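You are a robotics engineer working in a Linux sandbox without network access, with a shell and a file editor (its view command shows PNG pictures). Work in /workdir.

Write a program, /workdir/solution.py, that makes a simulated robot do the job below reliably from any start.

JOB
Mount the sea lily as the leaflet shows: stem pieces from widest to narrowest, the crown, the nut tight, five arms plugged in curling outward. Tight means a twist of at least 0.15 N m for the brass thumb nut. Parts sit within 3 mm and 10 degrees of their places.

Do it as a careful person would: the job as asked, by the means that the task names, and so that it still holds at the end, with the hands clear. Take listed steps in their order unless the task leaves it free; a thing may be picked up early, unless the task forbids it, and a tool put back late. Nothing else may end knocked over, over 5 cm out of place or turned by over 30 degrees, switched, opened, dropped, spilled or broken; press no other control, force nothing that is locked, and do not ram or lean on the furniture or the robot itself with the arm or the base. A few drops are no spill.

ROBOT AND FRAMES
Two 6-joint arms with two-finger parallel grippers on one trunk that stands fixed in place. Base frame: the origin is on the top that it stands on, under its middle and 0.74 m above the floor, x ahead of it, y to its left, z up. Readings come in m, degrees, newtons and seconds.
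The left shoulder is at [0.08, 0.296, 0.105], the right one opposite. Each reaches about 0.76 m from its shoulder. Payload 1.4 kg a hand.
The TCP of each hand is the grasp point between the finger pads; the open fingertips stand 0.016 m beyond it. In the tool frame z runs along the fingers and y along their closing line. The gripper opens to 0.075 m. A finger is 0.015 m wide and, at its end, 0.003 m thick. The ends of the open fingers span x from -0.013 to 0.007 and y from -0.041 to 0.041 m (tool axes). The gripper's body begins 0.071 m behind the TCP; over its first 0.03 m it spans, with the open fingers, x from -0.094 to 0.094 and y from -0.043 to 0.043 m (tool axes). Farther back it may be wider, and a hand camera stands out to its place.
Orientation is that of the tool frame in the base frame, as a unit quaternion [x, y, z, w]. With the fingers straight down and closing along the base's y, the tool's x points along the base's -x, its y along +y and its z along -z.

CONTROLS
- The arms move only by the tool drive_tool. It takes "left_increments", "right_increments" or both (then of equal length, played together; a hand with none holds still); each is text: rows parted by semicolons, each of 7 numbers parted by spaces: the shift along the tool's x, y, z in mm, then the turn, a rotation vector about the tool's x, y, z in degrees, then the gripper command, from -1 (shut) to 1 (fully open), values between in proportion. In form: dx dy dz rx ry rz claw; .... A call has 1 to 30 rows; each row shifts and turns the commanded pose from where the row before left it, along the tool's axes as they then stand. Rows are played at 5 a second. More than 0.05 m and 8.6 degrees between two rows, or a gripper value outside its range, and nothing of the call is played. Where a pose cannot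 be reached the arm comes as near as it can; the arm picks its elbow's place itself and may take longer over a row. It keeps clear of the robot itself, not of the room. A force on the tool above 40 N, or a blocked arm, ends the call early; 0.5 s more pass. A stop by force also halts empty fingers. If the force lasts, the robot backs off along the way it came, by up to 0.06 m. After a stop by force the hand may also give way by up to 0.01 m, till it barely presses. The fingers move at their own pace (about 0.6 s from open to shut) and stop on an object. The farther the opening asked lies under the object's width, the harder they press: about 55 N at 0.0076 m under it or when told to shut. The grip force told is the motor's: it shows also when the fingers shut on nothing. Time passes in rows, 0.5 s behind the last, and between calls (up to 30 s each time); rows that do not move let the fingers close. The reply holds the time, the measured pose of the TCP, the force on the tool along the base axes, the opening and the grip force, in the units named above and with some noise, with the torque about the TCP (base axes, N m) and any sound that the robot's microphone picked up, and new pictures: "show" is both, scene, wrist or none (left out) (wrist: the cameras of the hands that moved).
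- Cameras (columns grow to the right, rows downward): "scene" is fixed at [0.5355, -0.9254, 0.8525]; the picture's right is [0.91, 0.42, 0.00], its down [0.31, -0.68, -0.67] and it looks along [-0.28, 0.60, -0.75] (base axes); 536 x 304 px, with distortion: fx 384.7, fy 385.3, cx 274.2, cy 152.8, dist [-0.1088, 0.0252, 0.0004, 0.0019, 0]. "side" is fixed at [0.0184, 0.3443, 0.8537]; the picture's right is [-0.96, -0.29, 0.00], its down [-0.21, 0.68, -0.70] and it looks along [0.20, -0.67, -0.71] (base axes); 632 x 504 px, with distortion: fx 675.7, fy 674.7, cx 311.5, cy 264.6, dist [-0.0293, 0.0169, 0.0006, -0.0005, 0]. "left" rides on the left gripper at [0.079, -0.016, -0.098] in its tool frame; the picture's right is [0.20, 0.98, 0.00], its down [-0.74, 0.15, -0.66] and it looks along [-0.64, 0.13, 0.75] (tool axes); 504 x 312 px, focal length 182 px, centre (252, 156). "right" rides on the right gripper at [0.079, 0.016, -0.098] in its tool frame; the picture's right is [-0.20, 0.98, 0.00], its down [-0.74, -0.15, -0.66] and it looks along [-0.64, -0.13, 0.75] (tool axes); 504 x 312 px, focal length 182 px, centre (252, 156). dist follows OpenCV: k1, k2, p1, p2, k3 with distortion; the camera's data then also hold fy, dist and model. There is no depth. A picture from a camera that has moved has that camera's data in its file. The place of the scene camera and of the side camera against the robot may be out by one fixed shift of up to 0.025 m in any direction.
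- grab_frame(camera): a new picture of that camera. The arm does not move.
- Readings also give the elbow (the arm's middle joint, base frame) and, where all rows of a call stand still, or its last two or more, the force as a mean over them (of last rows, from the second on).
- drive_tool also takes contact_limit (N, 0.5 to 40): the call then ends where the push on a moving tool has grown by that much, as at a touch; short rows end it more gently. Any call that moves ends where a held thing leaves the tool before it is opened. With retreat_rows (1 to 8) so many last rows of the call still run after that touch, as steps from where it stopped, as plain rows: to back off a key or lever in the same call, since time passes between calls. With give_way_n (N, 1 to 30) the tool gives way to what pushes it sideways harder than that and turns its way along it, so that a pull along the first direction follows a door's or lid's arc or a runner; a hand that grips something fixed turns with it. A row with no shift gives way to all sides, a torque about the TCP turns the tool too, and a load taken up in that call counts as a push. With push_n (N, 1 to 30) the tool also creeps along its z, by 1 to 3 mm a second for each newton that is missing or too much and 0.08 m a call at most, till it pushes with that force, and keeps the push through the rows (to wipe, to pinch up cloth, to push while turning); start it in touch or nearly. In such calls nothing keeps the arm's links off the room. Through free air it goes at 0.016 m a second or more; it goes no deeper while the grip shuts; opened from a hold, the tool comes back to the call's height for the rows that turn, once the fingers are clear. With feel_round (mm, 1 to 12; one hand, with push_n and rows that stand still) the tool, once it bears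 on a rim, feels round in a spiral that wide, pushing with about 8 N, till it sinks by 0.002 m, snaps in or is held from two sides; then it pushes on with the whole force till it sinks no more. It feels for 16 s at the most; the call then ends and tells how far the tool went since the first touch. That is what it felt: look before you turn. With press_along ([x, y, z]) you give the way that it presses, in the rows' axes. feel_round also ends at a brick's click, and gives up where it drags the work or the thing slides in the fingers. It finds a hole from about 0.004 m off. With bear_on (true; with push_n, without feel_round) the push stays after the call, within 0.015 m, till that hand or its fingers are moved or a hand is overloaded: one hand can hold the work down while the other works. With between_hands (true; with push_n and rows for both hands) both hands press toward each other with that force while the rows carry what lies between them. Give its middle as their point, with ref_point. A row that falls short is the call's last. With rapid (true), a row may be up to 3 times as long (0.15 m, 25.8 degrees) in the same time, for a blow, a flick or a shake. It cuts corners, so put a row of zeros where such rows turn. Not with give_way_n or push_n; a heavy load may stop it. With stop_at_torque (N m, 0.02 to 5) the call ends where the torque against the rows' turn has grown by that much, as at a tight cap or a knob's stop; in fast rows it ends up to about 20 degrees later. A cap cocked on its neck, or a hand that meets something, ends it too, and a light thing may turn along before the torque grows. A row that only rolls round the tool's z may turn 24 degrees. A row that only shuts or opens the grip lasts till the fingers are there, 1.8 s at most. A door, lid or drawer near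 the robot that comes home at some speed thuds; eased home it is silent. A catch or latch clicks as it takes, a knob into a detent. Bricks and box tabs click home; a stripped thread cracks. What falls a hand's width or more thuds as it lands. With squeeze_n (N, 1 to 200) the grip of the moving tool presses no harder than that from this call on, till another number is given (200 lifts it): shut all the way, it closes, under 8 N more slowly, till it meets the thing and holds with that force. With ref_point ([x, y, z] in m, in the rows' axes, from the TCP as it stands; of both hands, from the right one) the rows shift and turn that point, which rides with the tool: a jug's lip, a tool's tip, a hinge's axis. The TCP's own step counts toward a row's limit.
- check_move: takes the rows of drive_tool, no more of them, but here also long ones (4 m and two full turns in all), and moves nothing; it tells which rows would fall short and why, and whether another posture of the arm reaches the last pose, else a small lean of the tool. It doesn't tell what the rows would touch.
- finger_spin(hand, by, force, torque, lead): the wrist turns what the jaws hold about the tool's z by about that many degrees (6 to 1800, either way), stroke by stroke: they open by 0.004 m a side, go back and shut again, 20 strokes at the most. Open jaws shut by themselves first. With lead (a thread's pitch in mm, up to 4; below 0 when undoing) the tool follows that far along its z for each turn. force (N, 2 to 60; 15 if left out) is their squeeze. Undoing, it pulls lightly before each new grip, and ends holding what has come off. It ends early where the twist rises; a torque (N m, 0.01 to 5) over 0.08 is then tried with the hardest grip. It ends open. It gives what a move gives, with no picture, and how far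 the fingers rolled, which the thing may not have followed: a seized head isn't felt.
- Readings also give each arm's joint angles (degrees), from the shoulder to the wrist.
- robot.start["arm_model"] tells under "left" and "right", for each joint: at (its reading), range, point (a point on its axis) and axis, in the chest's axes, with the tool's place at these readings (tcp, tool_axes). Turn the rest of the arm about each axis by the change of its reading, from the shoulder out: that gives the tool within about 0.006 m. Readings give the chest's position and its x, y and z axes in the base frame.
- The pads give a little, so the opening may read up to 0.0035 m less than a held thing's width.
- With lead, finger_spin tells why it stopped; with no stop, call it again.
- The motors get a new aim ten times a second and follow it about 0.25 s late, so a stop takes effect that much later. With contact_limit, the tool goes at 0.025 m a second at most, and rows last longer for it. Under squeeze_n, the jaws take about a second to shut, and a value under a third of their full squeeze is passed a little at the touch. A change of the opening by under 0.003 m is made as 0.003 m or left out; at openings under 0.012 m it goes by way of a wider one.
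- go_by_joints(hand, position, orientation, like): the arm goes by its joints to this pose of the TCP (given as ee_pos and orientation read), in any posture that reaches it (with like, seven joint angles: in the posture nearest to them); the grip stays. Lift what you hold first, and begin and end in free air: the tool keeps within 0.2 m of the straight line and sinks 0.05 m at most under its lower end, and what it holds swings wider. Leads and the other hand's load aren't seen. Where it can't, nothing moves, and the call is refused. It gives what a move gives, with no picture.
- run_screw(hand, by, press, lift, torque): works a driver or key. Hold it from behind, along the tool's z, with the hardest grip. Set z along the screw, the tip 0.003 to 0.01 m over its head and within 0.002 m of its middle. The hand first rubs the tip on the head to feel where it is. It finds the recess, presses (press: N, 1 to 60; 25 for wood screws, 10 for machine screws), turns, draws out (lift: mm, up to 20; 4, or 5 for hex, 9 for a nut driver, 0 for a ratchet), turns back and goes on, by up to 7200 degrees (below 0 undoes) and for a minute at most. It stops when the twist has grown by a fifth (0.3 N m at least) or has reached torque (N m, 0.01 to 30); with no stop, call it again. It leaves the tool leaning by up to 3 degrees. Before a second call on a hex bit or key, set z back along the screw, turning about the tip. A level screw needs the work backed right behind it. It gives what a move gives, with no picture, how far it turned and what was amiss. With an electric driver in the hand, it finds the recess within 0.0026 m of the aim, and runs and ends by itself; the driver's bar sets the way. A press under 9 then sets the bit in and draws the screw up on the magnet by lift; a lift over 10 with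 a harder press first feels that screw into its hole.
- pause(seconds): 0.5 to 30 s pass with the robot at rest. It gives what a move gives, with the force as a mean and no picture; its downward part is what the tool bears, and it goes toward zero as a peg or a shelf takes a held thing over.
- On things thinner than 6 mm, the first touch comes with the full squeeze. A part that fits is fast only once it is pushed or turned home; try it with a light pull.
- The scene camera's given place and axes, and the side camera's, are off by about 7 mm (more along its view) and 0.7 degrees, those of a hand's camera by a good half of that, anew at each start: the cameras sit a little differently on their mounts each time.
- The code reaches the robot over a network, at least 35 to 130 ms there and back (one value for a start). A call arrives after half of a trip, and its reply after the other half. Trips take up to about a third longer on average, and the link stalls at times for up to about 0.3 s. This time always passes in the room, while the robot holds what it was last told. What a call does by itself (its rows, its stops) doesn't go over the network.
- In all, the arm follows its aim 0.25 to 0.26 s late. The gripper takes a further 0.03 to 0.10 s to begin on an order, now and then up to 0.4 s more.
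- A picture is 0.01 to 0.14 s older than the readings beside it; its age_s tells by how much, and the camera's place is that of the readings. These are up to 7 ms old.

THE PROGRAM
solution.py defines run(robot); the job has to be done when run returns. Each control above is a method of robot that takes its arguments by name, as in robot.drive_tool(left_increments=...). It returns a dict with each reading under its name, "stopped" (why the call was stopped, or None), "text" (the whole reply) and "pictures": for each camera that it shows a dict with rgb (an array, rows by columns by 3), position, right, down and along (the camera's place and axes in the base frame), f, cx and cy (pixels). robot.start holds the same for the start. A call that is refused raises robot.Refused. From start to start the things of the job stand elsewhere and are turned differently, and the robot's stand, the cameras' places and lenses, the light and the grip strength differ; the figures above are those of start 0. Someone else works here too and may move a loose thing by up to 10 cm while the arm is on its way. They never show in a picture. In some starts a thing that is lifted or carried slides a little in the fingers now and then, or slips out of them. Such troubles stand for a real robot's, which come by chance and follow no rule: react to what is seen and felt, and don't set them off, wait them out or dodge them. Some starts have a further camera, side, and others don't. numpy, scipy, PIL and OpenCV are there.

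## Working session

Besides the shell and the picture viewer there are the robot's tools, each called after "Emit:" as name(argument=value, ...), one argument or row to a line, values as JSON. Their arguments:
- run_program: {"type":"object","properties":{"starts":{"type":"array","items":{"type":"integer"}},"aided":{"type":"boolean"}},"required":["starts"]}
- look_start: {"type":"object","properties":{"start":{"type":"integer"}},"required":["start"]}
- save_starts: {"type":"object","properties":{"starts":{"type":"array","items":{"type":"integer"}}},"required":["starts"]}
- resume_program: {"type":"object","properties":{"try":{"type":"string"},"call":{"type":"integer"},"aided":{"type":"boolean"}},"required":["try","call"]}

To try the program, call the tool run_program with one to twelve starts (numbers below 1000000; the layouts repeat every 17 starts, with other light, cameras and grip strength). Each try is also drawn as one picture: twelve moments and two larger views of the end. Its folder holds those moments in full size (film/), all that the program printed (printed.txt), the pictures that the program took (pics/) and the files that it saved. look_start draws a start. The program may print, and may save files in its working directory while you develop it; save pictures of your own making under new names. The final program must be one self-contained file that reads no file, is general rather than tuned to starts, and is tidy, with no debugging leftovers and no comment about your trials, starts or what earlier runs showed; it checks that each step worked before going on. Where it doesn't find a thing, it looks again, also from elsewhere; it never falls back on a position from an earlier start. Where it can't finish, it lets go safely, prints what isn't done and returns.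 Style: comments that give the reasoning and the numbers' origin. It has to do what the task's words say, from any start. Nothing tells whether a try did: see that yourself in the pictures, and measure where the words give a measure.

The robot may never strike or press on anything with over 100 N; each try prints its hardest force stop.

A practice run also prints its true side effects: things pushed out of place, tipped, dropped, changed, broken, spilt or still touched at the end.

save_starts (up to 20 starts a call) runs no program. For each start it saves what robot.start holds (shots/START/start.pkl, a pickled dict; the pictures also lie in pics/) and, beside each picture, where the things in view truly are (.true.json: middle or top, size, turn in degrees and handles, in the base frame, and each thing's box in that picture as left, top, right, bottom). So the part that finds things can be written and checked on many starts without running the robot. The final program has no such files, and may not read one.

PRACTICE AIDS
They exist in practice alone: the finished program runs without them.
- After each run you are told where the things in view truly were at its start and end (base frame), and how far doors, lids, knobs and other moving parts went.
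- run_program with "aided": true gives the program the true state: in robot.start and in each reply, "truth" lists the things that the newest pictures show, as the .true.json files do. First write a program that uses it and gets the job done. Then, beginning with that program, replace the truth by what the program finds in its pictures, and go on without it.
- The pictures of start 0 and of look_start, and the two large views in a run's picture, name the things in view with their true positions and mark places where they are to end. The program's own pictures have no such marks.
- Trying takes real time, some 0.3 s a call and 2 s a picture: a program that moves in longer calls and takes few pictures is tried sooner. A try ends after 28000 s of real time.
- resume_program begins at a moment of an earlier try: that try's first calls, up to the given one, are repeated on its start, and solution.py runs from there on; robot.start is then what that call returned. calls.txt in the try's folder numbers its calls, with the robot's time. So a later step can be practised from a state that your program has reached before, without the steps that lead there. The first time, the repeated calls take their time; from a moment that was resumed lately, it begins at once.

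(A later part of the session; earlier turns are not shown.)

```bash
cd /workdir && cat src/e_hand.py
```

```text
# ---------------------------------------------------------------- moving

NO_LOAD = np.zeros((0, 4))


def block(middle, top, radius=0.0, half=(0, 0), yaw=0.0, foot=-1.0):
    """An upright obstacle: a box with half sides `half`, grown by `radius`."""
    return np.array([[middle[0], middle[1], yaw, *half, radius, foot, top]])


@lru_cache(None)
def hand_balls(opening):
    """The gripper as balls (x, y, z, radius) in the tool frame."""
    balls = [(0.079, 0.015, -0.098, 0.024), (0.04, 0.01, -0.115, 0.018)]  # the camera and its stalk
    for z in (0.012, 0.006, 0, -0.008, -0.018, -0.03, -0.046, -0.066):
        # Each finger is a wedge that thickens and widens toward a slide as long as the gripper's body.
        radius = np.interp(-z, [-0.013, 0.008, 0.017, 0.052], [0.0016, 0.0033, 0.005, 0.0155])
        front, back = 0.006 - radius, (0.85 * z - 0.019 if z > -0.05 else -0.096) + radius
        for x in np.linspace(front, min(front, back), 2 + int(abs(front - back) / (1.6 * radius))):
            balls += [(x, side * (opening / 2 + radius), z, radius) for side in (1, -1)]
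    balls += [(x, y, -0.086, 0.018) for x in np.linspace(-0.08, -0.006, 5) for y in np.linspace(-0.03, 0.03, 4)]
    return np.array(balls)


def clearance(balls, blocks):
    """The least distance from any ball to any block or to the table."""
    dx, dy = balls[:, None, 0] - blocks[:, 0], balls[:, None, 1] - blocks[:, 1]
    cos, sin = np.cos(blocks[:, 2]), np.sin(blocks[:, 2])
    level = np.hypot(np.maximum(np.abs(dx * cos + dy * sin) - blocks[:, 3], 0),
                     np.maximum(np.abs(dy * cos - dx * sin) - blocks[:, 4], 0)) - blocks[:, 5]
    upright = np.maximum(balls[:, None, 2] - blocks[:, 7], blocks[:, 6] - balls[:, None, 2])
    apart = np.hypot(np.maximum(level, 0), np.maximum(upright, 0)) + np.minimum(np.maximum(level, upright), 0)
    return (np.minimum(apart.min(1), balls[:, 2]) - balls[:, 3]).min()


class Hand:
    """The right hand, driven in true coordinates."""

    def __init__(self, robot):
        self.robot, self.model = robot, Model(robot.start)
        self.arm = self.model.arm
        self.q, self.side = self.model.joints(robot.start), np.zeros(6)
        self.opening = robot.start['right_width']  # the opening last asked for
        self.load = NO_LOAD  # what it holds, as balls in the tool frame
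        self.note(robot.start)

    def note(self, reply):
        q = self.model.joints(reply)
        self.side = self.side_at(q)
        self.q, self.reply, self.width = q, reply, reply['right_width']
        self.force = np.array(reply.get('right_mean force', reply['right_ft_force']))
        self.halted = bool(reply.get('stopped')) or 'out of reach' in reply['text']
        self.view = View(self.model, reply, self.side) if 'right' in reply.get('pictures', {}) else None

    def side_at(self, q):
        return np.clip(self.side + (q - self.q) / np.radians(0.12), -1, 1)

    @property
    def pose(self):
        return self.model.tool(self.q, self.side)

    def joints_for(self, pose, near=None, room=1.5):
        """Readings for a true pose that keep `room` degrees off the joints' limits, or None."""
        q = self.model.readings_for(pose, 0, near)
        return q if self.arm.room(q) >= room else None

    def rows(self, poses, first=None):
        """Rows that lead through poses as the motors read them.

        They start from the reading, not from the last command, so whatever the arm trails by
        is carried along and made up for.
        """
        last, rows = self.arm.chain(self.q if first is None else first)[0], []
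        for pose in poses:
            step = inverse(last) @ pose
            rows.append([*step[:3, 3] * 1000, *np.degrees(rotvec(step[:3, :3]))])
            last = pose
        return rows

    def text(self, rows):
        claw = np.clip(self.opening / 0.0375 - 1, -1, 1)
        return ';'.join(' '.join(f'{value:.4f}' for value in [*row, claw]) for row in rows)

    def play(self, rows, look=False, **options):
        """Plays rows; False if they were cut short."""
        rows = list(rows) + [[0] * 6] * (2 if look else 0)  # a picture lags, so the hand rests first
        for first in range(0, len(rows), 30):
            if look and first + 30 >= len(rows):
                options['show'] = 'wrist'
            self.note(self.robot.drive_tool(right_increments=self.text(rows[first:first + 30]), **options))
            if len(self.load) and self.width < 0.5 * self.held_width:
                self.load = NO_LOAD
                raise Slipped('a part slipped out of the fingers')
            if self.halted:
                return False
        return True

    def line(self, pose, step=0.02, onward=False, shake=0.0, **options):
        """Goes straight to a true pose.

        onward: the rows start at the last aim instead, as they have to when the hand was held back.
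        shake: degrees by which the joints swing on the way, which takes the sticking out of them.
        """
        q = self.model.readings_for(pose, self.side, self.q)
        if q is None:
            raise Trouble('a pose is out of reach')
        first = self.aim if onward else self.q
        q = self.model.readings_for(pose, self.side_at(q), q)
        start = self.arm.chain(first)[0]
        way = gap(start, self.arm.chain(q)[0])
        count = int(max(norm(way[:3]) / step, np.degrees(norm(way[3:])) / 6)) + 1
        poses = [stepped(start, way * k / count) for k in range(1, count + 1)]
        if shake:
            poses += poses[-1:] * 5
            swing = self.arm.jacobian(q)[1] @ np.radians([0.5, 1, -1, 1, 0.8, 0.8]) * shake
            fade = np.minimum(1, np.arange(len(poses))[::-1] / 4)
            poses = [stepped(p, swing * f * (-1) ** k) for k, (p, f) in enumerate(zip(poses[::-1], fade[::-1]))][::-1]
        self.aim = q
        return self.play(self.rows(poses, first), **options)

    def settle(self, pose, within=0.0008, tries=4):
        """Friction leaves the arm a millimetre or two off; a few nudges take that out.

        False if the hand stays far off: something is in its way, and more nudges would only press harder.
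        """
        before = np.zeros(3)
        for _ in range(tries):
            off = gap(self.pose, pose)
            if norm(off[:3]) < within and np.degrees(norm(off[3:])) < 1 or off[:3] @ before > max(0.003, norm(before)) ** 2 * 0.8:
                break
            before = off[:3]
            self.line(stepped(pose, -0.25 * off), shake=1.0)
        return norm(gap(self.pose, pose)[:3]) < 0.004

    def touch(self, point, start, depth):
        """Lowers a held point (tool frame) from `start` until it is held up. Returns its height there."""
        axes = self.pose[:3, :3]
        self.settle(frame(start - axes @ point, axes), 0.001, 2)
        self.aim = self.q
        for down in np.arange(0.004, depth + 0.003, 0.004):
            self.line(frame(start - down * UP - axes @ point, axes), 0.002, onward=True, shake=1.0)
            z = place(self.pose, point)[2]
            if z > start[2] - down + 0.0025:
                self.line(frame([*start[:2], z + 0.003] - axes @ point, axes), onward=True)
                return z
        raise Trouble('felt nothing where the part is to go')

    def feed(self, point, mouth, depth, taps=80):
        """Lowers a held point (tool frame) by `depth` into the hole at `mouth`. False if it finds no way in.

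        Neither hole nor hand is known to better than a millimetre. So wherever the point is held up,
        the hole is taken to be less likely there, and the point is tried again at the likeliest place.
        """
        axes, bias, end = self.pose[:3, :3], np.zeros(2), mouth[2] - depth

        def go(xy, height, shake=1.0):
            self.line(frame(np.r_[xy + bias, height] - axes @ point, axes), 0.002, onward=True, shake=shake)
            return place(self.pose, point)

        round_it = level_grid([0, 0], 0.006, 0.0002, 0)[..., :2].reshape(-1, 2)
        at_first = (1 + (norm(round_it) / 0.0012) ** 2) ** -2
        self.aim, odds, middle, spot, z = self.q, at_first, mouth[:2], mouth[:2], place(self.pose, point)[2]
        rims, stuck = [mouth[2] - 0.001], 0
        for _ in range(taps):
            aim = max(z - 0.006, end - 0.002) - 0.0015 * stuck
            at = go(spot, aim)
            say('   tap', stuck, (spot - mouth[:2]) * 1000, 'aim %.1f' % ((aim - mouth[2]) * 1000), (at - mouth) * 1000, self.force)
            if at[2] < end + 0.0005:
                return True
            sunk = np.median(rims[-7:]) - at[2]
            if sunk > 0.0015 and stuck < (6 if sunk > 0.004 else 2):
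                # It is in, or on the lip. A close fit jams easily, so it is pressed harder before it is lifted.
                stuck = stuck + 1 if at[2] > z - 0.001 else 0
                odds, middle, spot, z = at_first, at[:2], at[:2], at[2]
                continue
            bias += 0.3 * (spot - at[:2])
            if at[2] < aim + 0.002 or sunk < -0.012:
                z = aim
            else:
                rims += [at[2]] * (not stuck)
                odds = odds * (1 - 0.8 * np.exp(-(norm(middle + round_it - at[:2]) / 0.0009) ** 2))
                odds = odds * (1 - 0.3 * np.exp(-(norm(middle + round_it - spot) / 0.0009) ** 2))
                go(spot, at[2] + 0.001, 0)
                spot, z, stuck = middle + round_it[odds.argmax()], at[2] + 0.002, 0
                go(spot, z + 0.001)
        return False

    def look(self):
        self.play([], look=True)
        return self.view

    def grip(self, opening, **options):
        self.opening = opening
        self.play([[0] * 6] * 3, **options)

    def hold(self, load):
        self.load, self.held_width = load, self.width

    def release(self, opening, **options):
        self.load = NO_LOAD
        self.grip(opening, **options)

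    def balls(self, q, opening=None, load=None):
        """Hand, load, wrist and forearm as balls in the room."""
        pose, _, at = self.arm.chain(q + self.model.errors(q, 0, self.model.x))
        opening = max(self.opening, self.width) if opening is None else opening
        local = np.vstack([hand_balls(round(opening, 3)), self.load if load is None else load])
        knuckle = place(pose, [-0.044, 0, -0.125])
        links = [np.linspace(a, b, n) for a, b, n in ((knuckle, at[4], 3), (at[4], at[3], 3), (at[3], at[2], 7))]
        middles = place(self.model.stand(self.model.x), np.vstack([place(pose, local[:, :3]), *links]))
        return np.c_[middles, np.r_[local[:, 3], [0.036] * 13]]

    def between(self, a, b, step):
        """Joint angles from a to b, so close that the hand moves by about `step` between them."""
        tools = [self.arm.chain(q)[0] for q in np.linspace(a, b, 9)]
        ways = np.array([gap(p, n) for p, n in zip(tools, tools[1:])])
        count = int(8 * max(norm(ways[:, :3]).max(), 0.25 * norm(ways[:, 3:]).max()) / step) + 1
        return np.linspace(a, b, count + 1)[1:]

    def stops(self, ends):
        """Places that a way between these joint angles might pass: the likely ones, then random ones without end."""
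        poses = [self.model.tool(q) for q in ends]
        likely = [shifted(pose, UP * up - pose[:3, 2] * back + pose[:3, 1] * aside) for up, back, aside in (
            (0.04, 0, 0), (0, 0.06, 0), (0.09, 0, 0), (0.14, 0, 0), (0.02, 0.12, 0), (0.07, 0, 0.07), (0.07, 0, -0.07))
                  for pose in poses]
        likely += [frame(self.arm.foot + out * heading(turn) + z * UP, facing(turn, lean))
                   for out, z, lean in ((0.26, 0.32, 42), (0.4, 0.25, 35), (0.17, 0.23, 25), (0.18, 0.13, 5), (0.4, 0.33, 52))
                   for turn in (bearing(pose[:3, 3] - self.arm.foot) for pose in poses)]
        yield from (q for q in map(self.joints_for, likely) if q is not None)
        dice = np.random.default_rng(0)
        while True:
            q = ends[0] + dice.choice([0, 0, 0.5, 1, 1]) * (ends[1] - ends[0]) + dice.normal(0, dice.choice([0.06, 0.15, 0.3]), 6)
            if self.arm.room(q) > 2:
                yield q

    def route(self, goal, blocks, margin=0.015, tries=24):
        """Joint angles to pass on a way to the goal that keeps `margin` from the blocks, or None.

        From either end a tree of clear moves grows by one stop after the other, until the two meet.
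        """
        ends = [self.q, goal]
        balls_at = [self.balls(q) for q in ends]
        tight = [room - 0.3 * abs(room) - 0.0005 for room in (clearance(balls, blocks) for balls in balls_at)]

        def roomy(q):
            """Near a tight start or goal, the room asked for grows with the distance from it."""
            balls = self.balls(q)
            return clearance(balls, blocks) > min(margin, *(t + 0.15 * norm(balls - b).mean() for t, b in zip(tight, balls_at)))

        def passes(a, b):
            path = self.between(a, b, 0.008)
            return all(map(roomy, chain(path[3::6], path)))

        if passes(*ends):
            return ends
        trees = [[[q]] for q in ends]
        for q in filter(roomy, islice(self.stops(ends), tries)):
            ways = []
            for tree in trees:
                nearest = tree[:1] + sorted(tree[1:], key=lambda way: norm(way[-1] - q))[:3]
                tree += islice((way + [q] for way in nearest if passes(way[-1], q)), 1)
                ways += tree[-1:] * (tree[-1][-1] is q)
            if len(ways) == 2:
                way, short = ways[0] + ways[1][-2::-1], [self.q]
                while len(way) > 1:
                    way = way[next(k for k in range(len(way) - 1, 0, -1) if k == 1 or passes(way[0], way[k])):]
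                    short.append(way[0])
                return short
        return None

    def paced(self, a, b, blocks):
        """Joint angles for the rows from a to b: slow at the ends and near obstacles, as a fast arm strays more."""
        path, last = self.between(a, b, 0.004), 0
        for k, q in enumerate(path, 1):
            stride = np.clip(min(clearance(self.balls(q), blocks) / 0.008, 1 + 0.7 * min(k, len(path) - k)), 2, 7)
            if k - last >= stride or k == len(path):
                last = k
                yield q

    def travel(self, pose, blocks, look=False):
        """Goes to a pose through free air."""
        for _ in range(3):
            goal = self.joints_for(pose)
            ways = (self.route(goal, blocks, *effort) for effort in ((0.03, 40), (0.015, 400), (0.008, 400)))
            way = None if goal is None else next(filter(None, ways), None)
            if way is None:
                raise Trouble('found no clear way for the arm')
            path = [self.arm.chain(q)[0] for a, b in zip(way, way[1:]) for q in self.paced(a, b, blocks)]
            played = self.play(self.rows(path), look=look)
            if self.reply['stopped'] or played and norm(gap(self.pose, pose)[:3]) > 0.025:
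                raise Trouble('the arm met something on its way')
            if played:
                return self.view
        raise Trouble('the arm did not get to its goal')

    def allowed(self, poses):
        """Whether the robot would let the hand, opened as it is now, pass these poses without meeting itself."""
        joints = [self.q]
        for q in map(self.joints_for, poses):
            if q is None:
                return False
            joints += list(self.between(joints[-1], q, 0.15))
        rows = self.rows(self.arm.chain(q)[0] for q in joints[1:])
        return 'fall short' not in self.robot.check_move(right_increments=self.text(rows))['text']
```

```bash
cd /workdir && cat src/f_job.py src/d_t_parts.py
```

```text
# ---------------------------------------------------------------- the job

ROD_TOP, CROWN_TOP, HOLDFAST_TOP, SLAB_TOP = 0.176, 0.166, 0.036, 0.026
ARM_OPENING = 0.02
RAISED = np.array([0, 0, 0, 0, 0, 0, 1, 1])  # a block's heights
# Hand poses to look from: distance and bearing from the arm's foot, height, turn of the camera from that
# bearing, lean. They pass over or short of the rod and exercise every joint.
SURVEY = [(0.27, -60, 0.15, 45, 0), (0.25, -60, 0.15, 100, 0), (0.2, -55, 0.2, 45, 20), (0.16, -35, 0.15, 0, -4),
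          (0.15, 0, 0.15, 0, -4), (0.15, 35, 0.15, 0, -4), (0.17, 65, 0.16, 0, 0), (0.23, 65, 0.15, -100, 0),
          (0.22, 55, 0.21, -50, 28), (0.25, 30, 0.22, -35, 30), (0.24, 5, 0.25, 0, 32), (0.27, -15, 0.22, 35, 27),
          (0.3, -35, 0.195, 20, 15), (0.37, -35, 0.2, 35, 30), (0.38, -15, 0.22, -15, 27)]


def name_of(disc):
    name = min((n for n in PARTS if PARTS[n].kind == disc.kind), key=lambda n: abs(PARTS[n].radius - disc.radius))
    return name if abs(PARTS[name].radius - disc.radius) < 0.0015 else None


def low_grip(axes):
    """The TCP's height at which the hand passes 3.5 mm over the table."""
    balls = hand_balls(0.03)
    return 0.0035 - (balls[:, :3] @ axes[2] - balls[:, 3]).min()


def opening_for(name):
    return ARM_OPENING + 0.01 if name == 'arm' else min(0.075, 2 * PARTS[name].radius + 0.015)


class Job:
    def __init__(self, robot):
        self.hand = Hand(robot)
        self.foot = self.hand.arm.foot
        self.base = self.holder = self.crown = None  # each (x, y, yaw)
        self.easel = np.zeros((0, 8))
        self.loose = {}  # name: pose, of the parts that stand or lie about
        self.mounted, self.offsets = [], []
        self.waiting, self.plugged = list(range(5)), []  # the holder's and the crown's holes that have an arm
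        self.carried = self.held = None  # the name of the part in the hand, and its pose there
        self.last_seen = self.foot + 0.2 * heading(0)  # where to look first for a missing part
        self.base_home = self.holder_home = None  # how base and holder are to be left, once they have been moved
        self.base_turns = False  # whether the base goes along when the crown is turned

    # ---- the scene

    def polar(self, out, turn, z, twist, lean):
        return frame(self.foot + out * heading(turn) + z * UP, facing(turn + twist, lean))

    def turn_to(self, point):
        return bearing(point[:2] - self.foot[:2])

    def twist_of(self, pose):
        """By how much the hand's camera looks to the left of straight out."""
        return wrap(bearing(pose[:3, 1]) - 90 - self.turn_to(pose[:3, 3]))

    @property
    def rod(self):
        return np.r_[self.base[:2], 0]

    @property
    def stack_top(self):
        return HOLDFAST_TOP + sum(PARTS[name].height for name in self.mounted)

    def stand_of(self, hole, holder=None):
        """The frame of the arm in a hole of the holder. Its peg has play, so it leans toward its curl."""
        pose = flat_pose(self.holder if holder is None else holder)
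        return pose @ frame([0.034 * (hole - 2), 0, 0.02], yawed(90) @ rot([0, ARM_LEAN, 0]))

    def socket_of(self, k):
        """The frame of an arm seated in a socket of the crown."""
        turn = np.degrees(self.crown[2]) + 72 * k
        return frame(np.r_[self.crown[:2], CROWN_TOP] + SOCKET_OUT * heading(turn), yawed(turn))

    def blocks(self, but=()):
        """Everything that the arm has to keep clear of. `but` may name parts, 'holder' and sockets."""
        blocks = [self.easel, block([0, 0], 1.0, 0.045)]
        if 'foot' not in but:
            blocks.append(block(self.foot, 0.16, 0.045))
        blocks += [part_blocks(name, pose) for name, pose in self.loose.items() if name not in but]
        if self.base is not None:
            if 'slab' not in but:
                blocks.append(block(self.rod, SLAB_TOP + 0.001, 0.03, (0.06, 0.038), self.base[2]))
            z = HOLDFAST_TOP
            blocks += [block(self.rod, z, 0.03), block(self.rod, ROD_TOP, 0.003)]
            for part in map(PARTS.get, self.mounted):
                blocks.append(block(self.rod, z + part.height, part.radius, foot=z))
                z += part.height
        if self.holder is not None and 'holder' not in but:
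            blocks.append(block(self.holder, 0.021, 0, (0.09, 0.03), self.holder[2]))
            blocks += [part_blocks('arm', self.stand_of(hole)) for hole in self.waiting]
        blocks += [part_blocks('arm', self.socket_of(k)) for k in self.plugged if k not in but]
        return np.vstack(blocks)

    def clear(self, poses, opening, blocks, margin=0.004, room=3):
        """Whether the empty hand can take these poses, that far from the blocks and off the table."""
        for pose in poses:
            q = self.hand.joints_for(pose, room=room)
            if q is None:
                return False
            if clearance(self.hand.balls(q, opening, NO_LOAD) + margin * np.r_[UP, 0], blocks + margin * RAISED) < margin:
                return False
        return True

    # ---- looking

    def look_at(self, point, distances, twists=(0, 20, -20, 40, -40), slopes=(42, 35, 50, 28, 58), liked=lambda eye: True):
        """A picture that shows the point between its top and the fingers, 19 or 11 degrees off the fingers' way.

        The camera takes the first distance, slope (from upright) and twist that it can and that is `liked`.
        None if there is no such place.
        """
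        hand, blocks = self.hand, self.blocks()
        for distance, off, slope, twist in product(distances, (19, 11), slopes, twists):
            turn = self.turn_to(point) + twist
            eye, axes = point - distance * facing(turn, slope)[:, 2], facing(turn, slope - off)
            pose = frame(eye - axes @ hand.model.mount()[:3, 3], axes)
            if liked(eye) and self.can_look_from(pose, blocks):
                return hand.travel(pose, blocks, look=True)
        return None

    def can_look_from(self, pose, blocks, off_foot=0.07):
        hand, q = self.hand, self.hand.joints_for(pose, room=3)
        return (q is not None and clearance(hand.balls(q), blocks) > 0.012 and self.off_foot(q) > off_foot
                and hand.route(q, blocks) is not None)

    def off_foot(self, q):
        """How far the hand keeps from the axis of the arm's own pedestal."""
        balls = self.hand.balls(q, 0.075, NO_LOAD)[:-13]
        return clearance(balls + [0, 0, 1, 0], block(self.foot, 1.17))

    def tour(self, near):
        """Pictures from the places of the survey, first from those that look toward `near`."""
        poses = [self.polar(*stop) for stop in SURVEY]
        for pose in sorted(poses, key=lambda p: norm(place(p, [0, 0, p[2, 3] / -p[2, 2]])[:2] - near[:2])):
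            if self.can_look_from(pose, self.blocks(), 0):
                yield self.hand.travel(pose, self.blocks(), look=True)

    def locate(self, shape, last, views):
        """Where the slab or the holder is, by these pictures or else by more of them."""
        views = [view for view in views if view is not None]
        share, x = fit_shape(views, shape, last)
        if share > 0.9 * shape.share and norm(x[:2] - last[:2]) < 0.003:
            return x
        for view in chain(views[-1:], self.tour(last)):
            views = [other for other in views[-2:] if other is not view] + [view]
            x = find_shape(views, shape, last, 0.14)
            if x is not None:
                return x
        raise Trouble(f'the {shape.name} is nowhere to be seen')

    def locate_holder(self, views):
        holder = self.locate(HOLDER, self.holder, views)
        self.holder = np.r_[holder[:2], self.holder[2] + wrap(holder[2] - self.holder[2], np.pi)]

    def face_holder(self, views):
        """The holder is alike at both ends. The arms' curls, paler than the gaps between them, tell its sides apart."""
        def contrast(holder, view):
            curls = np.vstack([place(self.stand_of(hole, holder), ARM[-5:-1, :3]) for hole in self.waiting])
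            points = curls + np.array([0, 0.017, -0.017])[:, None, None] * heading(np.degrees(holder[2]))
            shade, shown = np.log(pale(view.colours(points))), view.sees(points).all(0)
            return ((shade[0] - shade[1:].mean(0)) * shown).mean()

        turned = self.holder + [0, 0, np.pi]
        say('curl', sum(contrast(self.holder, view) for view in views), sum(contrast(turned, view) for view in views))
        if sum(contrast(turned, view) - contrast(self.holder, view) for view in views) > 0.25:
            self.holder = turned

    def take_in(self, views):
        """Notes the parts that stand upright on the table in these pictures."""
        discs = [d for view in views for d in find_discs(view)]
        crowns = [d for d in discs if d.kind == 'crown']
        # A socket of the crown, or the holdfast round the rod, can pass for a stem piece.
        discs = [d for d in discs if d.kind == 'crown' or not any(norm((d.top - c.top)[:2]) < 0.036 for c in crowns)]
        discs = [d for d in discs if norm((d.top - self.rod)[:2]) > 0.06]
        found = {}
        for group in sorted(group_discs(discs, 0.005), key=len):
            name = name_of(group[0]._replace(radius=np.median([d.radius for d in group[:3]])))
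            if name and name not in self.mounted:
                found[name] = frame(group[0].top * [1, 1, 0.5])
        self.loose.update(found)
        return found

    def survey(self):
        """Looks at the table from many sides, learns the arm's errors from that, and finds the things."""
        hand = self.hand
        views = [hand.travel(self.polar(*stop), self.blocks(), look=True) for stop in SURVEY]
        calibrate(hand.model, views)
        for _ in range(2):
            spots, misfit = calibrate(hand.model, views, level_marks(views), rounds=8)
        self.easel = easel_blocks(spots)
        self.base = find_shape(views, SLAB, self.foot + 0.32 * heading(0), 0.2)
        self.holder = find_shape(views, HOLDER, self.foot + 0.48 * heading(-18), 0.24)
        if misfit > 1 or self.base is None or self.holder is None:
            raise Trouble('could not make out the base and the holder')
        self.holder[2] = np.radians(self.turn_to(self.holder) + wrap(np.degrees(self.holder[2]) - self.turn_to(self.holder), 180))
        self.face_holder(views)
        self.take_in(views)
        self.views = views

# ---------------------------------------------------------------- the parts' shapes

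Part = namedtuple('Part', 'kind radius height')
PARTS = {name: Part(kind, radius, TOPS[kind]) for name, kind, radius in [
    ('widest stem piece', 'stem', 0.0178), ('wide stem piece', 'stem', 0.0155),
    ('middling stem piece', 'stem', 0.01325), ('narrow stem piece', 'stem', 0.0109),
    ('narrowest stem piece', 'stem', 0.00885), ('crown', 'crown', CROWN_RADIUS), ('nut', 'nut', 0.0113)]}
# An arm as balls (x, y, z, radius) about the top of its peg; it curls toward x.
ARM = np.array([(0, 0, -9, 3), (0, 0, -4, 3), (0, 0, 0, 4.3), (0.45, 0, 10, 4), (1.3, 0, 20, 3.7), (2.4, 0, 30, 3.5),
                (4.1, 0, 40, 3.3), (7.2, 0, 50, 3.1), (12.9, 0, 60, 3), (21.5, 0, 70, 2.7), (33, 0, 78, 2.5),
                (38, 0, 81, 2)]) / 1000
PEG, ARM_LEAN = 0.012, np.radians(2.3)


def stands(pose):
    return abs(pose[2, 2]) > 0.7


def upright(name, pose):
    """Stem pieces and the nut are alike at both ends."""
    return name != 'arm' and stands(pose) and (pose[2, 2] > 0 or name != 'crown')


def part_balls(name, pose):
    """A part as balls. A round part's frame lies in its middle, with z along its bore."""
    if name == 'arm':
        return np.c_[place(pose, ARM[:, :3]), np.maximum(ARM[:, 3], 0.0045)]  # with its feathers
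    return np.array([[*pose[:3, 3], PARTS[name].radius]])


def part_blocks(name, pose):
    if name == 'arm':
        return np.vstack([block(b, b[2] + b[3], b[3], foot=b[2] - b[3]) for b in part_balls(name, pose)])
    _, radius, height = PARTS[name]
    return block(pose[:3, 3], 2 * pose[2, 3] - lowest(name, pose), radius if stands(pose) else np.hypot(radius, height / 2))


def lowest(name, pose):
    if name == 'arm':
        return (place(pose, ARM[:, :3])[:, 2] - ARM[:, 3]).min()
    _, radius, height = PARTS[name]
    return pose[2, 3] - height / 2 * abs(pose[2, 2]) - radius * norm(pose[:2, 2])


def settled(name, pose, floor=0.0):
    """How a part comes to rest that is let go of in this pose."""
    if name != 'arm':
        axis = UP * np.sign(pose[2, 2]) if stands(pose) else heading(bearing(pose[:3, 2]))
        across = heading(90 if stands(pose) else bearing(axis) + 90)
        pose = frame(pose[:3, 3], np.c_[np.cross(across, axis), across, axis])
    return shifted(pose, (floor - lowest(name, pose)) * UP)


def stalk_grasp(stand, swing, lean):
    """A grasp on a standing arm, `swing` degrees round from straight behind its curl.

    It is 42 mm up the stalk, so that the camera clears the table and the crown.
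    """
    low, high = place(stand, ARM[[6, 7], :3])
    turn = bearing(stand[:3, 0]) - swing
    tip = -np.arctan2(heading(turn + 90) @ (high - low), (high - low)[2])  # lays the pads along the stalk
    axes = rot(heading(turn) * tip) @ facing(turn, lean)
    return frame(0.8 * low + 0.2 * high - 0.005 * axes[:, 2], axes)


def in_sight(point, eye, balls, margin):
    """Whether the line from a point to the eye passes all balls."""
    way = (eye - point) / norm(eye - point)
    along = np.maximum((balls[:, :3] - point) @ way, 0)
    return (norm(balls[:, :3] - point - along[:, None] * way) > balls[:, 3] + margin).all()
```

```bash
cd /workdir && cat src/g_parts.py src/h_stack.py
```

```text
    # ---- taking parts from the table

    def seek(self, name):
        """Looks round until the part shows, standing or fallen."""
        self.hand.opening = 0.075
        for view in self.tour(self.last_seen):
            if name in self.take_in([view]):
                return
        raise Trouble(f'the {name} is nowhere to be seen')

    def grasp_on(self, name, pose, yaw, lean, short=0.0):
        """A grasp across a round part, 8 mm under its top if it stands. The TCP stays `short` of that point."""
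        axes, floor = facing(yaw, lean), lowest(name, pose)
        at = np.r_[pose[:2, 3], floor + PARTS[name].height - 0.008 if stands(pose) else pose[2, 3]] - short * axes[:, 2]
        return frame([*at[:2], max(at[2], floor + low_grip(axes))], axes)

    def hover_over(self, grasp):
        out = (grasp[:3, 3] - self.foot) * [1, 1, 0]
        return shifted(grasp, 0.04 * UP + out / norm(out) * np.clip(0.125 - norm(out), 0, 0.03))

    def fits(self, name, grasp, ask=True):
        """Whether a grasp is within reach and clear of other things and of the robot itself.

        Near its own pedestal only the robot can tell; it is asked about a place 4 mm nearer still.
        """
        hand, hover, opening = self.hand, self.hover_over(grasp), opening_for(name)
        if not self.clear([grasp, hover], opening, self.blocks(but=[name, 'foot'] + ['slab'] * bool(grasp[2, 3] > 0.038))):
            return False
        room, turn = self.off_foot(hand.joints_for(grasp)), self.turn_to(grasp[:3, 3])
        if room > 0.08 or room < 0.01 or not ask:
            return room > 0.08
        before = self.polar(0.22, turn, 0.12, np.clip(self.twist_of(grasp), -90, 90), 0)
        return hand.allowed([before] + [shifted(pose, -0.004 * heading(turn)) for pose in (hover, grasp)])

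    def lean_for_rod(self, name):
        """The least lean with which the wrist can hold the part over the rod."""
        over = self.rod + (ROD_TOP + PARTS[name].height + 0.016) * UP
        for lean in range(8, 41, 2):
            if self.hand.joints_for(frame(over, facing(self.turn_to(over), lean)), room=3) is not None:
                return lean
        raise Trouble('the rod is out of reach')

    def final_grasps(self, name, pose):
        """Grasps with which the part can be brought to its place."""
        if upright(name, pose):
            lean, turn = self.lean_for_rod(name), self.turn_to(pose[:3, 3])
            for more, twist in product((0, 8, 16), (0, -20, 20, -40, 40, -60, 60, -80, 80)):
                yield self.grasp_on(name, pose, turn + twist, lean + more)

    def grasps(self, name, pose, leans, short=0.0):
        turn = self.turn_to(pose[:3, 3])
        yaws = turn + np.array([-30, -45, 45, -15, -60, 60, 0]) if stands(pose) else bearing(pose[:3, 2]) + np.array([0, 180])
        return [self.grasp_on(name, pose, yaw, lean, short) for lean in leans for yaw in yaws]

    def tipping_grasps(self, name, pose):
        """(grasp, lean to set down at) that bring a fallen part a quarter turn nearer to upright.

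        Camera and gripper keep the hand between -40 and 48 degrees of lean on the table. A part that is
        set down up to 18 degrees short of upright falls the rest of the way.
        """
        for first, then in ((-40, 48), (48, -40), (-32, 48), (40, -40), (-24, 48)):
            for grasp in [] if upright(name, pose) else self.grasps(name, pose, [first]):
                after = facing(0, then) @ grasp[:3, :3].T @ pose[:3, 2]
                if abs(after[2]) < 0.1 if stands(pose) else after[2] > 0.9 or name != 'crown':
                    yield grasp, then

    def spot_for(self, name, held, lean, wanted=lambda pose: True):
        """A pose of the hand that sets the part down on a free spot of the table, or None."""
        here = self.loose[name][:3, 3] if name in self.loose else self.hand.pose[:3, 3]
        spots = [self.foot + out * heading(turn) for out in (0.19, 0.22, 0.25, 0.29) for turn in range(-40, 80, 10)]
        others = self.blocks(but=[name]) + [0, 0, 0, 0, 0, 0, -1, 1]
        for spot, twist in product(sorted(spots, key=lambda s: norm(s - here)), (-40, 40, 0, -60, 60)):
            pose = frame(spot, facing(self.turn_to(spot) + twist, lean) @ held[:3, :3])
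            goal = pose @ inverse(held)
            rise = max(0.0005 - lowest(name, pose), low_grip(goal[:3, :3]) - 0.001 - goal[2, 3]) * UP
            pose, goal = shifted(pose, rise), shifted(goal, rise)
            if clearance(part_balls(name, pose) + [0, 0, 0.1, 0], others) > 0.025:
                if self.fits(name, goal, ask=False) and wanted(pose):
                    return goal
        return None

    def plan(self, name):
        """A grasp on a loose part and, unless that grasp will do, where to set the part down for a better one."""
        pose = self.loose[name]
        for grasp in self.final_grasps(name, pose):
            if self.fits(name, grasp):
                return grasp, None

        def handy(there):
            there = settled(name, there)
            ahead = chain(self.final_grasps(name, there), (grasp for grasp, _ in self.tipping_grasps(name, there)))
            return any(self.fits(name, grasp, ask=False) for grasp in ahead)

        # Close to its own foot the arm gets in only by leaning back, and at last with the very fingertips.
        shifting = ((grasp, lean) for short, leans in ((0, (0, -10, 15, -20, 30, -30, -40, 42)), (0.014, (-15, -28, -38)))
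                    for lean in leans for grasp in self.grasps(name, pose, [lean], short))
        for grasp, lean in chain(self.tipping_grasps(name, pose), shifting):
            if self.fits(name, grasp):
                goal = self.spot_for(name, inverse(grasp) @ pose, lean, handy)
                if goal is not None:
                    return grasp, goal
        raise Trouble(f'the {name} is out of reach')

    def pick(self, name, grasp):
        """Lifts a loose part. False if it is no longer there, or the fingers did not get it."""
        hand, before = self.hand, self.loose[name]
        self.last_seen = before[:3, 3]
        view = hand.travel(self.hover_over(grasp), self.blocks(), look=True)
        if name not in self.take_in([view]):
            say('not seen', name)
            del self.loose[name]
            return False
        if norm(gap(before, self.loose[name]) * [1, 1, 1, 0.02, 0.02, 0.02]) > 0.004:
            say('moved', name, (self.loose[name] - before)[:3, 3] * 1000)
            return False
        grasp = self.loose[name] @ inverse(before) @ grasp
        hand.line(shifted(grasp, 0.006 * UP), 0.008)
        there = hand.settle(grasp, 0.0012)
        hand.grip(0, look=True)
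        say('grip', name, there, hand.width, hand.reply['right_grasp_force'], (inverse(hand.pose) @ self.loose[name])[:3, 3] * 1000)
        if abs(hand.width + 0.002 - 2 * (0.0038 if name == 'arm' else PARTS[name].radius)) > 0.003:
            hand.grip(opening_for(name))
            hand.line(self.hover_over(grasp))
            return False
        self.carry(name, self.loose.pop(name), grasp)
        hand.line(self.hover_over(grasp))
        return True

    def carry(self, name, pose, grasp):
        """Notes how the part lies in the hand. The fingers have drawn it to their middle."""
        self.carried, self.held = name, inverse(self.hand.pose) @ pose
        self.held[1, 3] = (inverse(grasp) @ pose)[1, 3]
        self.hand.hold(part_balls(name, self.held))

    def put_down(self, goal):
        hand, name = self.hand, self.carried
        hand.travel(self.hover_over(goal), self.blocks())
        hand.line(shifted(goal, 0.008 * UP))
        hand.settle(goal, 0.0015)
        self.loose[name] = settled(name, hand.pose @ self.held)
        hand.release(opening_for(name))
        hand.line(self.hover_over(goal))

    def take(self, name):
        """Gets a part into the hand so that it can be brought to its place."""
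        for _ in range(12):
            if name not in self.loose:
                self.seek(name)
            self.hand.grip(opening_for(name))
            grasp, goal = self.plan(name)
            say('plan', name, self.loose[name][:3, 3] * 1000, self.twist_of(grasp), lean_of(grasp), None if goal is None else (goal[:3, 3] * 1000, self.twist_of(goal), lean_of(goal)))
            if self.pick(name, grasp):
                if goal is None:
                    return
                self.put_down(goal)
        raise Trouble(f'could not take hold of the {name}')

    # ---- stem, crown and nut

    @property
    def bias(self):
        """By how much the hand had to miss the rod, as it was seen, to get the pieces on."""
        return np.sum(self.offsets, 0) / (len(self.offsets) + 0.5) + np.zeros(3)

    def wring(self, pose_at, start, end, step=5, **options):
        """Leads the hand through the poses pose_at(start ... end); False if it was stopped."""
        hand = self.hand
        joints = [hand.model.readings_for(pose_at(turn), hand.side, hand.q)
                  for turn in np.linspace(start, end, int(abs(end - start) / step) + 2)[1:]]
        if any(q is None for q in joints):
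            raise Trouble('a pose is out of reach')
        return hand.play(hand.rows(hand.arm.chain(q)[0] for q in joints), **options)

    def swing_round(self, middle, by, drift=(0, 0)):
        """Turns the hand about an upright axis, which meanwhile moves by `drift`."""
        start = shifted(self.hand.pose, -np.r_[middle[:2], 0])
        self.wring(lambda share: frame(np.r_[middle[:2] + share * np.array(drift), 0], yawed(share * by)) @ start,
                   0, 1, 3 / max(abs(by), 3))

    def bring_to_rod(self, name):
        """Takes a part over the rod. Returns its bore's lower end (tool frame), the hand's axes and a picture."""
        hand = self.hand
        self.take(name)
        up = self.held[:3, 2] * np.sign((hand.pose @ self.held)[2, 2])
        point = self.held[:3, 3] - up * PARTS[name].height / 2
        for _ in range(3):
            axes, before = facing(self.turn_to(self.rod), lean_of(hand.pose)), self.base
            axes = rot(np.cross(axes @ up, UP)) @ axes
            # 14 mm over the rod leave room for a part that has slid down in the fingers.
            view = hand.travel(frame(self.rod + (ROD_TOP + 0.014) * UP - axes @ point, axes), self.blocks(), look=True)
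            self.last_seen = self.rod
            base = self.locate(SLAB, before, [view])
            say('at rod', hand.width, (base - before) * 1000)
            if norm(base[:2] - before[:2]) < 0.002 and hand.view is view:
                return point, axes, view
            self.base = base
            say('base moved', base - before)
        raise Trouble('the base does not stay in its place')

    def is_mounted(self, name, view):
        """Whether this part is the top of the stack."""
        top, view = self.stack_top + PARTS[name].height, view or self.hand.look()
        if name == 'crown':
            return fit_crown(view, self.rod + top * UP, None, range(5))[1] > 0.4
        say('stack', (stack_height(view, self.rod) - top) * 1000)
        return abs(stack_height(view, self.rod) - top) < 0.009

    def mount(self, name, again):
        """Slides a stem piece or the crown on the rod."""
        hand = self.hand
        if again and self.is_mounted(name, self.look_at(self.rod + 0.13 * UP, (0.2, 0.24))):
            return self.mounted.append(name)
        point, axes, view = self.bring_to_rod(name)
        start = self.rod + self.bias + (ROD_TOP + 0.009) * UP
        hand.settle(frame(start - axes @ point, axes))
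        if not hand.feed(point, start - 0.009 * UP, 0.018):
            raise Trouble(f'the {name} does not go on the rod')
        self.offsets.append((place(hand.pose, point) - self.rod) * [1, 1, 0])
        # The hand follows the part down as far as the rod's tip leaves room under the gripper's body.
        seat = frame(self.rod + self.offsets[-1] + (self.stack_top + 0.001) * UP - axes @ point, axes)
        hand.line(shifted(seat, max(0, ROD_TOP - 0.066 - seat[2, 3]) * UP), step=0.008)
        if name == 'crown':
            # The leaflet has one arm over the slab's long side.
            yaw = fit_crown(view, place(view.tool, point) + TOPS['crown'] * UP, None, range(5))[0][2]
            self.swing_round(self.rod, wrap(np.degrees(self.base[2] - yaw) - 90, 72))
        hand.release(min(0.075, opening_for(name) + 0.01))
        hand.line(frame([*hand.pose[:2, 3], ROD_TOP + 0.025], hand.pose[:3, :3]))
        hand.line(frame(self.rod + (ROD_TOP + 0.025) * UP, axes), look=True)
        view = self.look_at(self.rod + CROWN_TOP * UP, (0.18, 0.21)) if name == 'crown' else hand.view
        if not self.is_mounted(name, view):
            raise Trouble(f'the {name} is not on the stack')
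        self.mounted.append(name)

    def screw_nut(self, again):
        hand = self.hand
        point, axes, _ = self.bring_to_rod('nut')
        # Over the thread the nut sinks by only 4 mm, so a slide in the fingers has to be felt for first.
        tip = self.rod + self.bias + ROD_TOP * UP
        slid = hand.touch(point, tip + 0.01 * UP + 0.0065 * axes[:, 1], 0.014) - (ROD_TOP - 0.001)
        say('nut touch', slid * 1000)
        slid = slid if slid > 0.002 else 0
        hand.settle(frame(tip + (slid + 0.003) * UP - axes @ point, axes), 0.0005)
        if not hand.feed(point, tip + slid * UP, 0.0035):
            raise Trouble('the nut does not go on the rod')
        z = ROD_TOP - 0.0045

        def at(turn):
            return frame(self.rod + (z + slid) * UP + yawed(turn) @ (self.bias / 2 - axes @ point) + self.bias / 2, yawed(turn) @ axes)

        def now():
            return wrap(bearing(hand.pose[:3, 1]) - bearing(axes[:, 1]))

        swing = next(s for s in range(55, 15, -5) if all(hand.joints_for(at(t), room=3) is not None for t in (s, -s)))
        idle, turned = [], 0
        for stroke in range(70):
            before = now()
            free = self.wring(at, before, -swing, stop_at_torque=0.2)
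            turned += before - now()
            z = max(ROD_TOP - 0.0095, z - (before - now()) / 360 * 0.001)
            twist = hand.reply['right_wrist_torque'][2]
            say('stroke', stroke, '%.0f' % turned, hand.width, twist, hand.force)
            if free:
                idle.append(twist)
            else:
                hand.aim, goal = hand.q, now()
                while goal > -swing and twist - np.median(idle or [0]) < 0.28:
                    goal -= 4
                    hand.line(at(goal), onward=True)
                    twist = hand.reply['right_wrist_torque'][2]
                    say('  more', '%.1f %.1f' % (goal, now()), twist)
                if twist - np.median(idle or [0]) >= 0.28:
                    break
            hand.release(0.034)
            slid = 0
            self.wring(at, now(), swing, step=8)
            hand.settle(at(swing), 0.0007, 2)
            hand.grip(0)
            if abs(hand.width - 2 * PARTS['nut'].radius) > 0.003:
                raise Trouble('the nut has come off the rod')
        else:
            raise Trouble('the nut does not get tight')
        say('nut tight', turned, twist - np.median(idle or [0]))
        hand.release(0.045)
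        self.mounted.append('nut')
        hand.line(shifted(hand.pose, 0.012 * UP - 0.03 * heading(self.turn_to(self.rod))))
```

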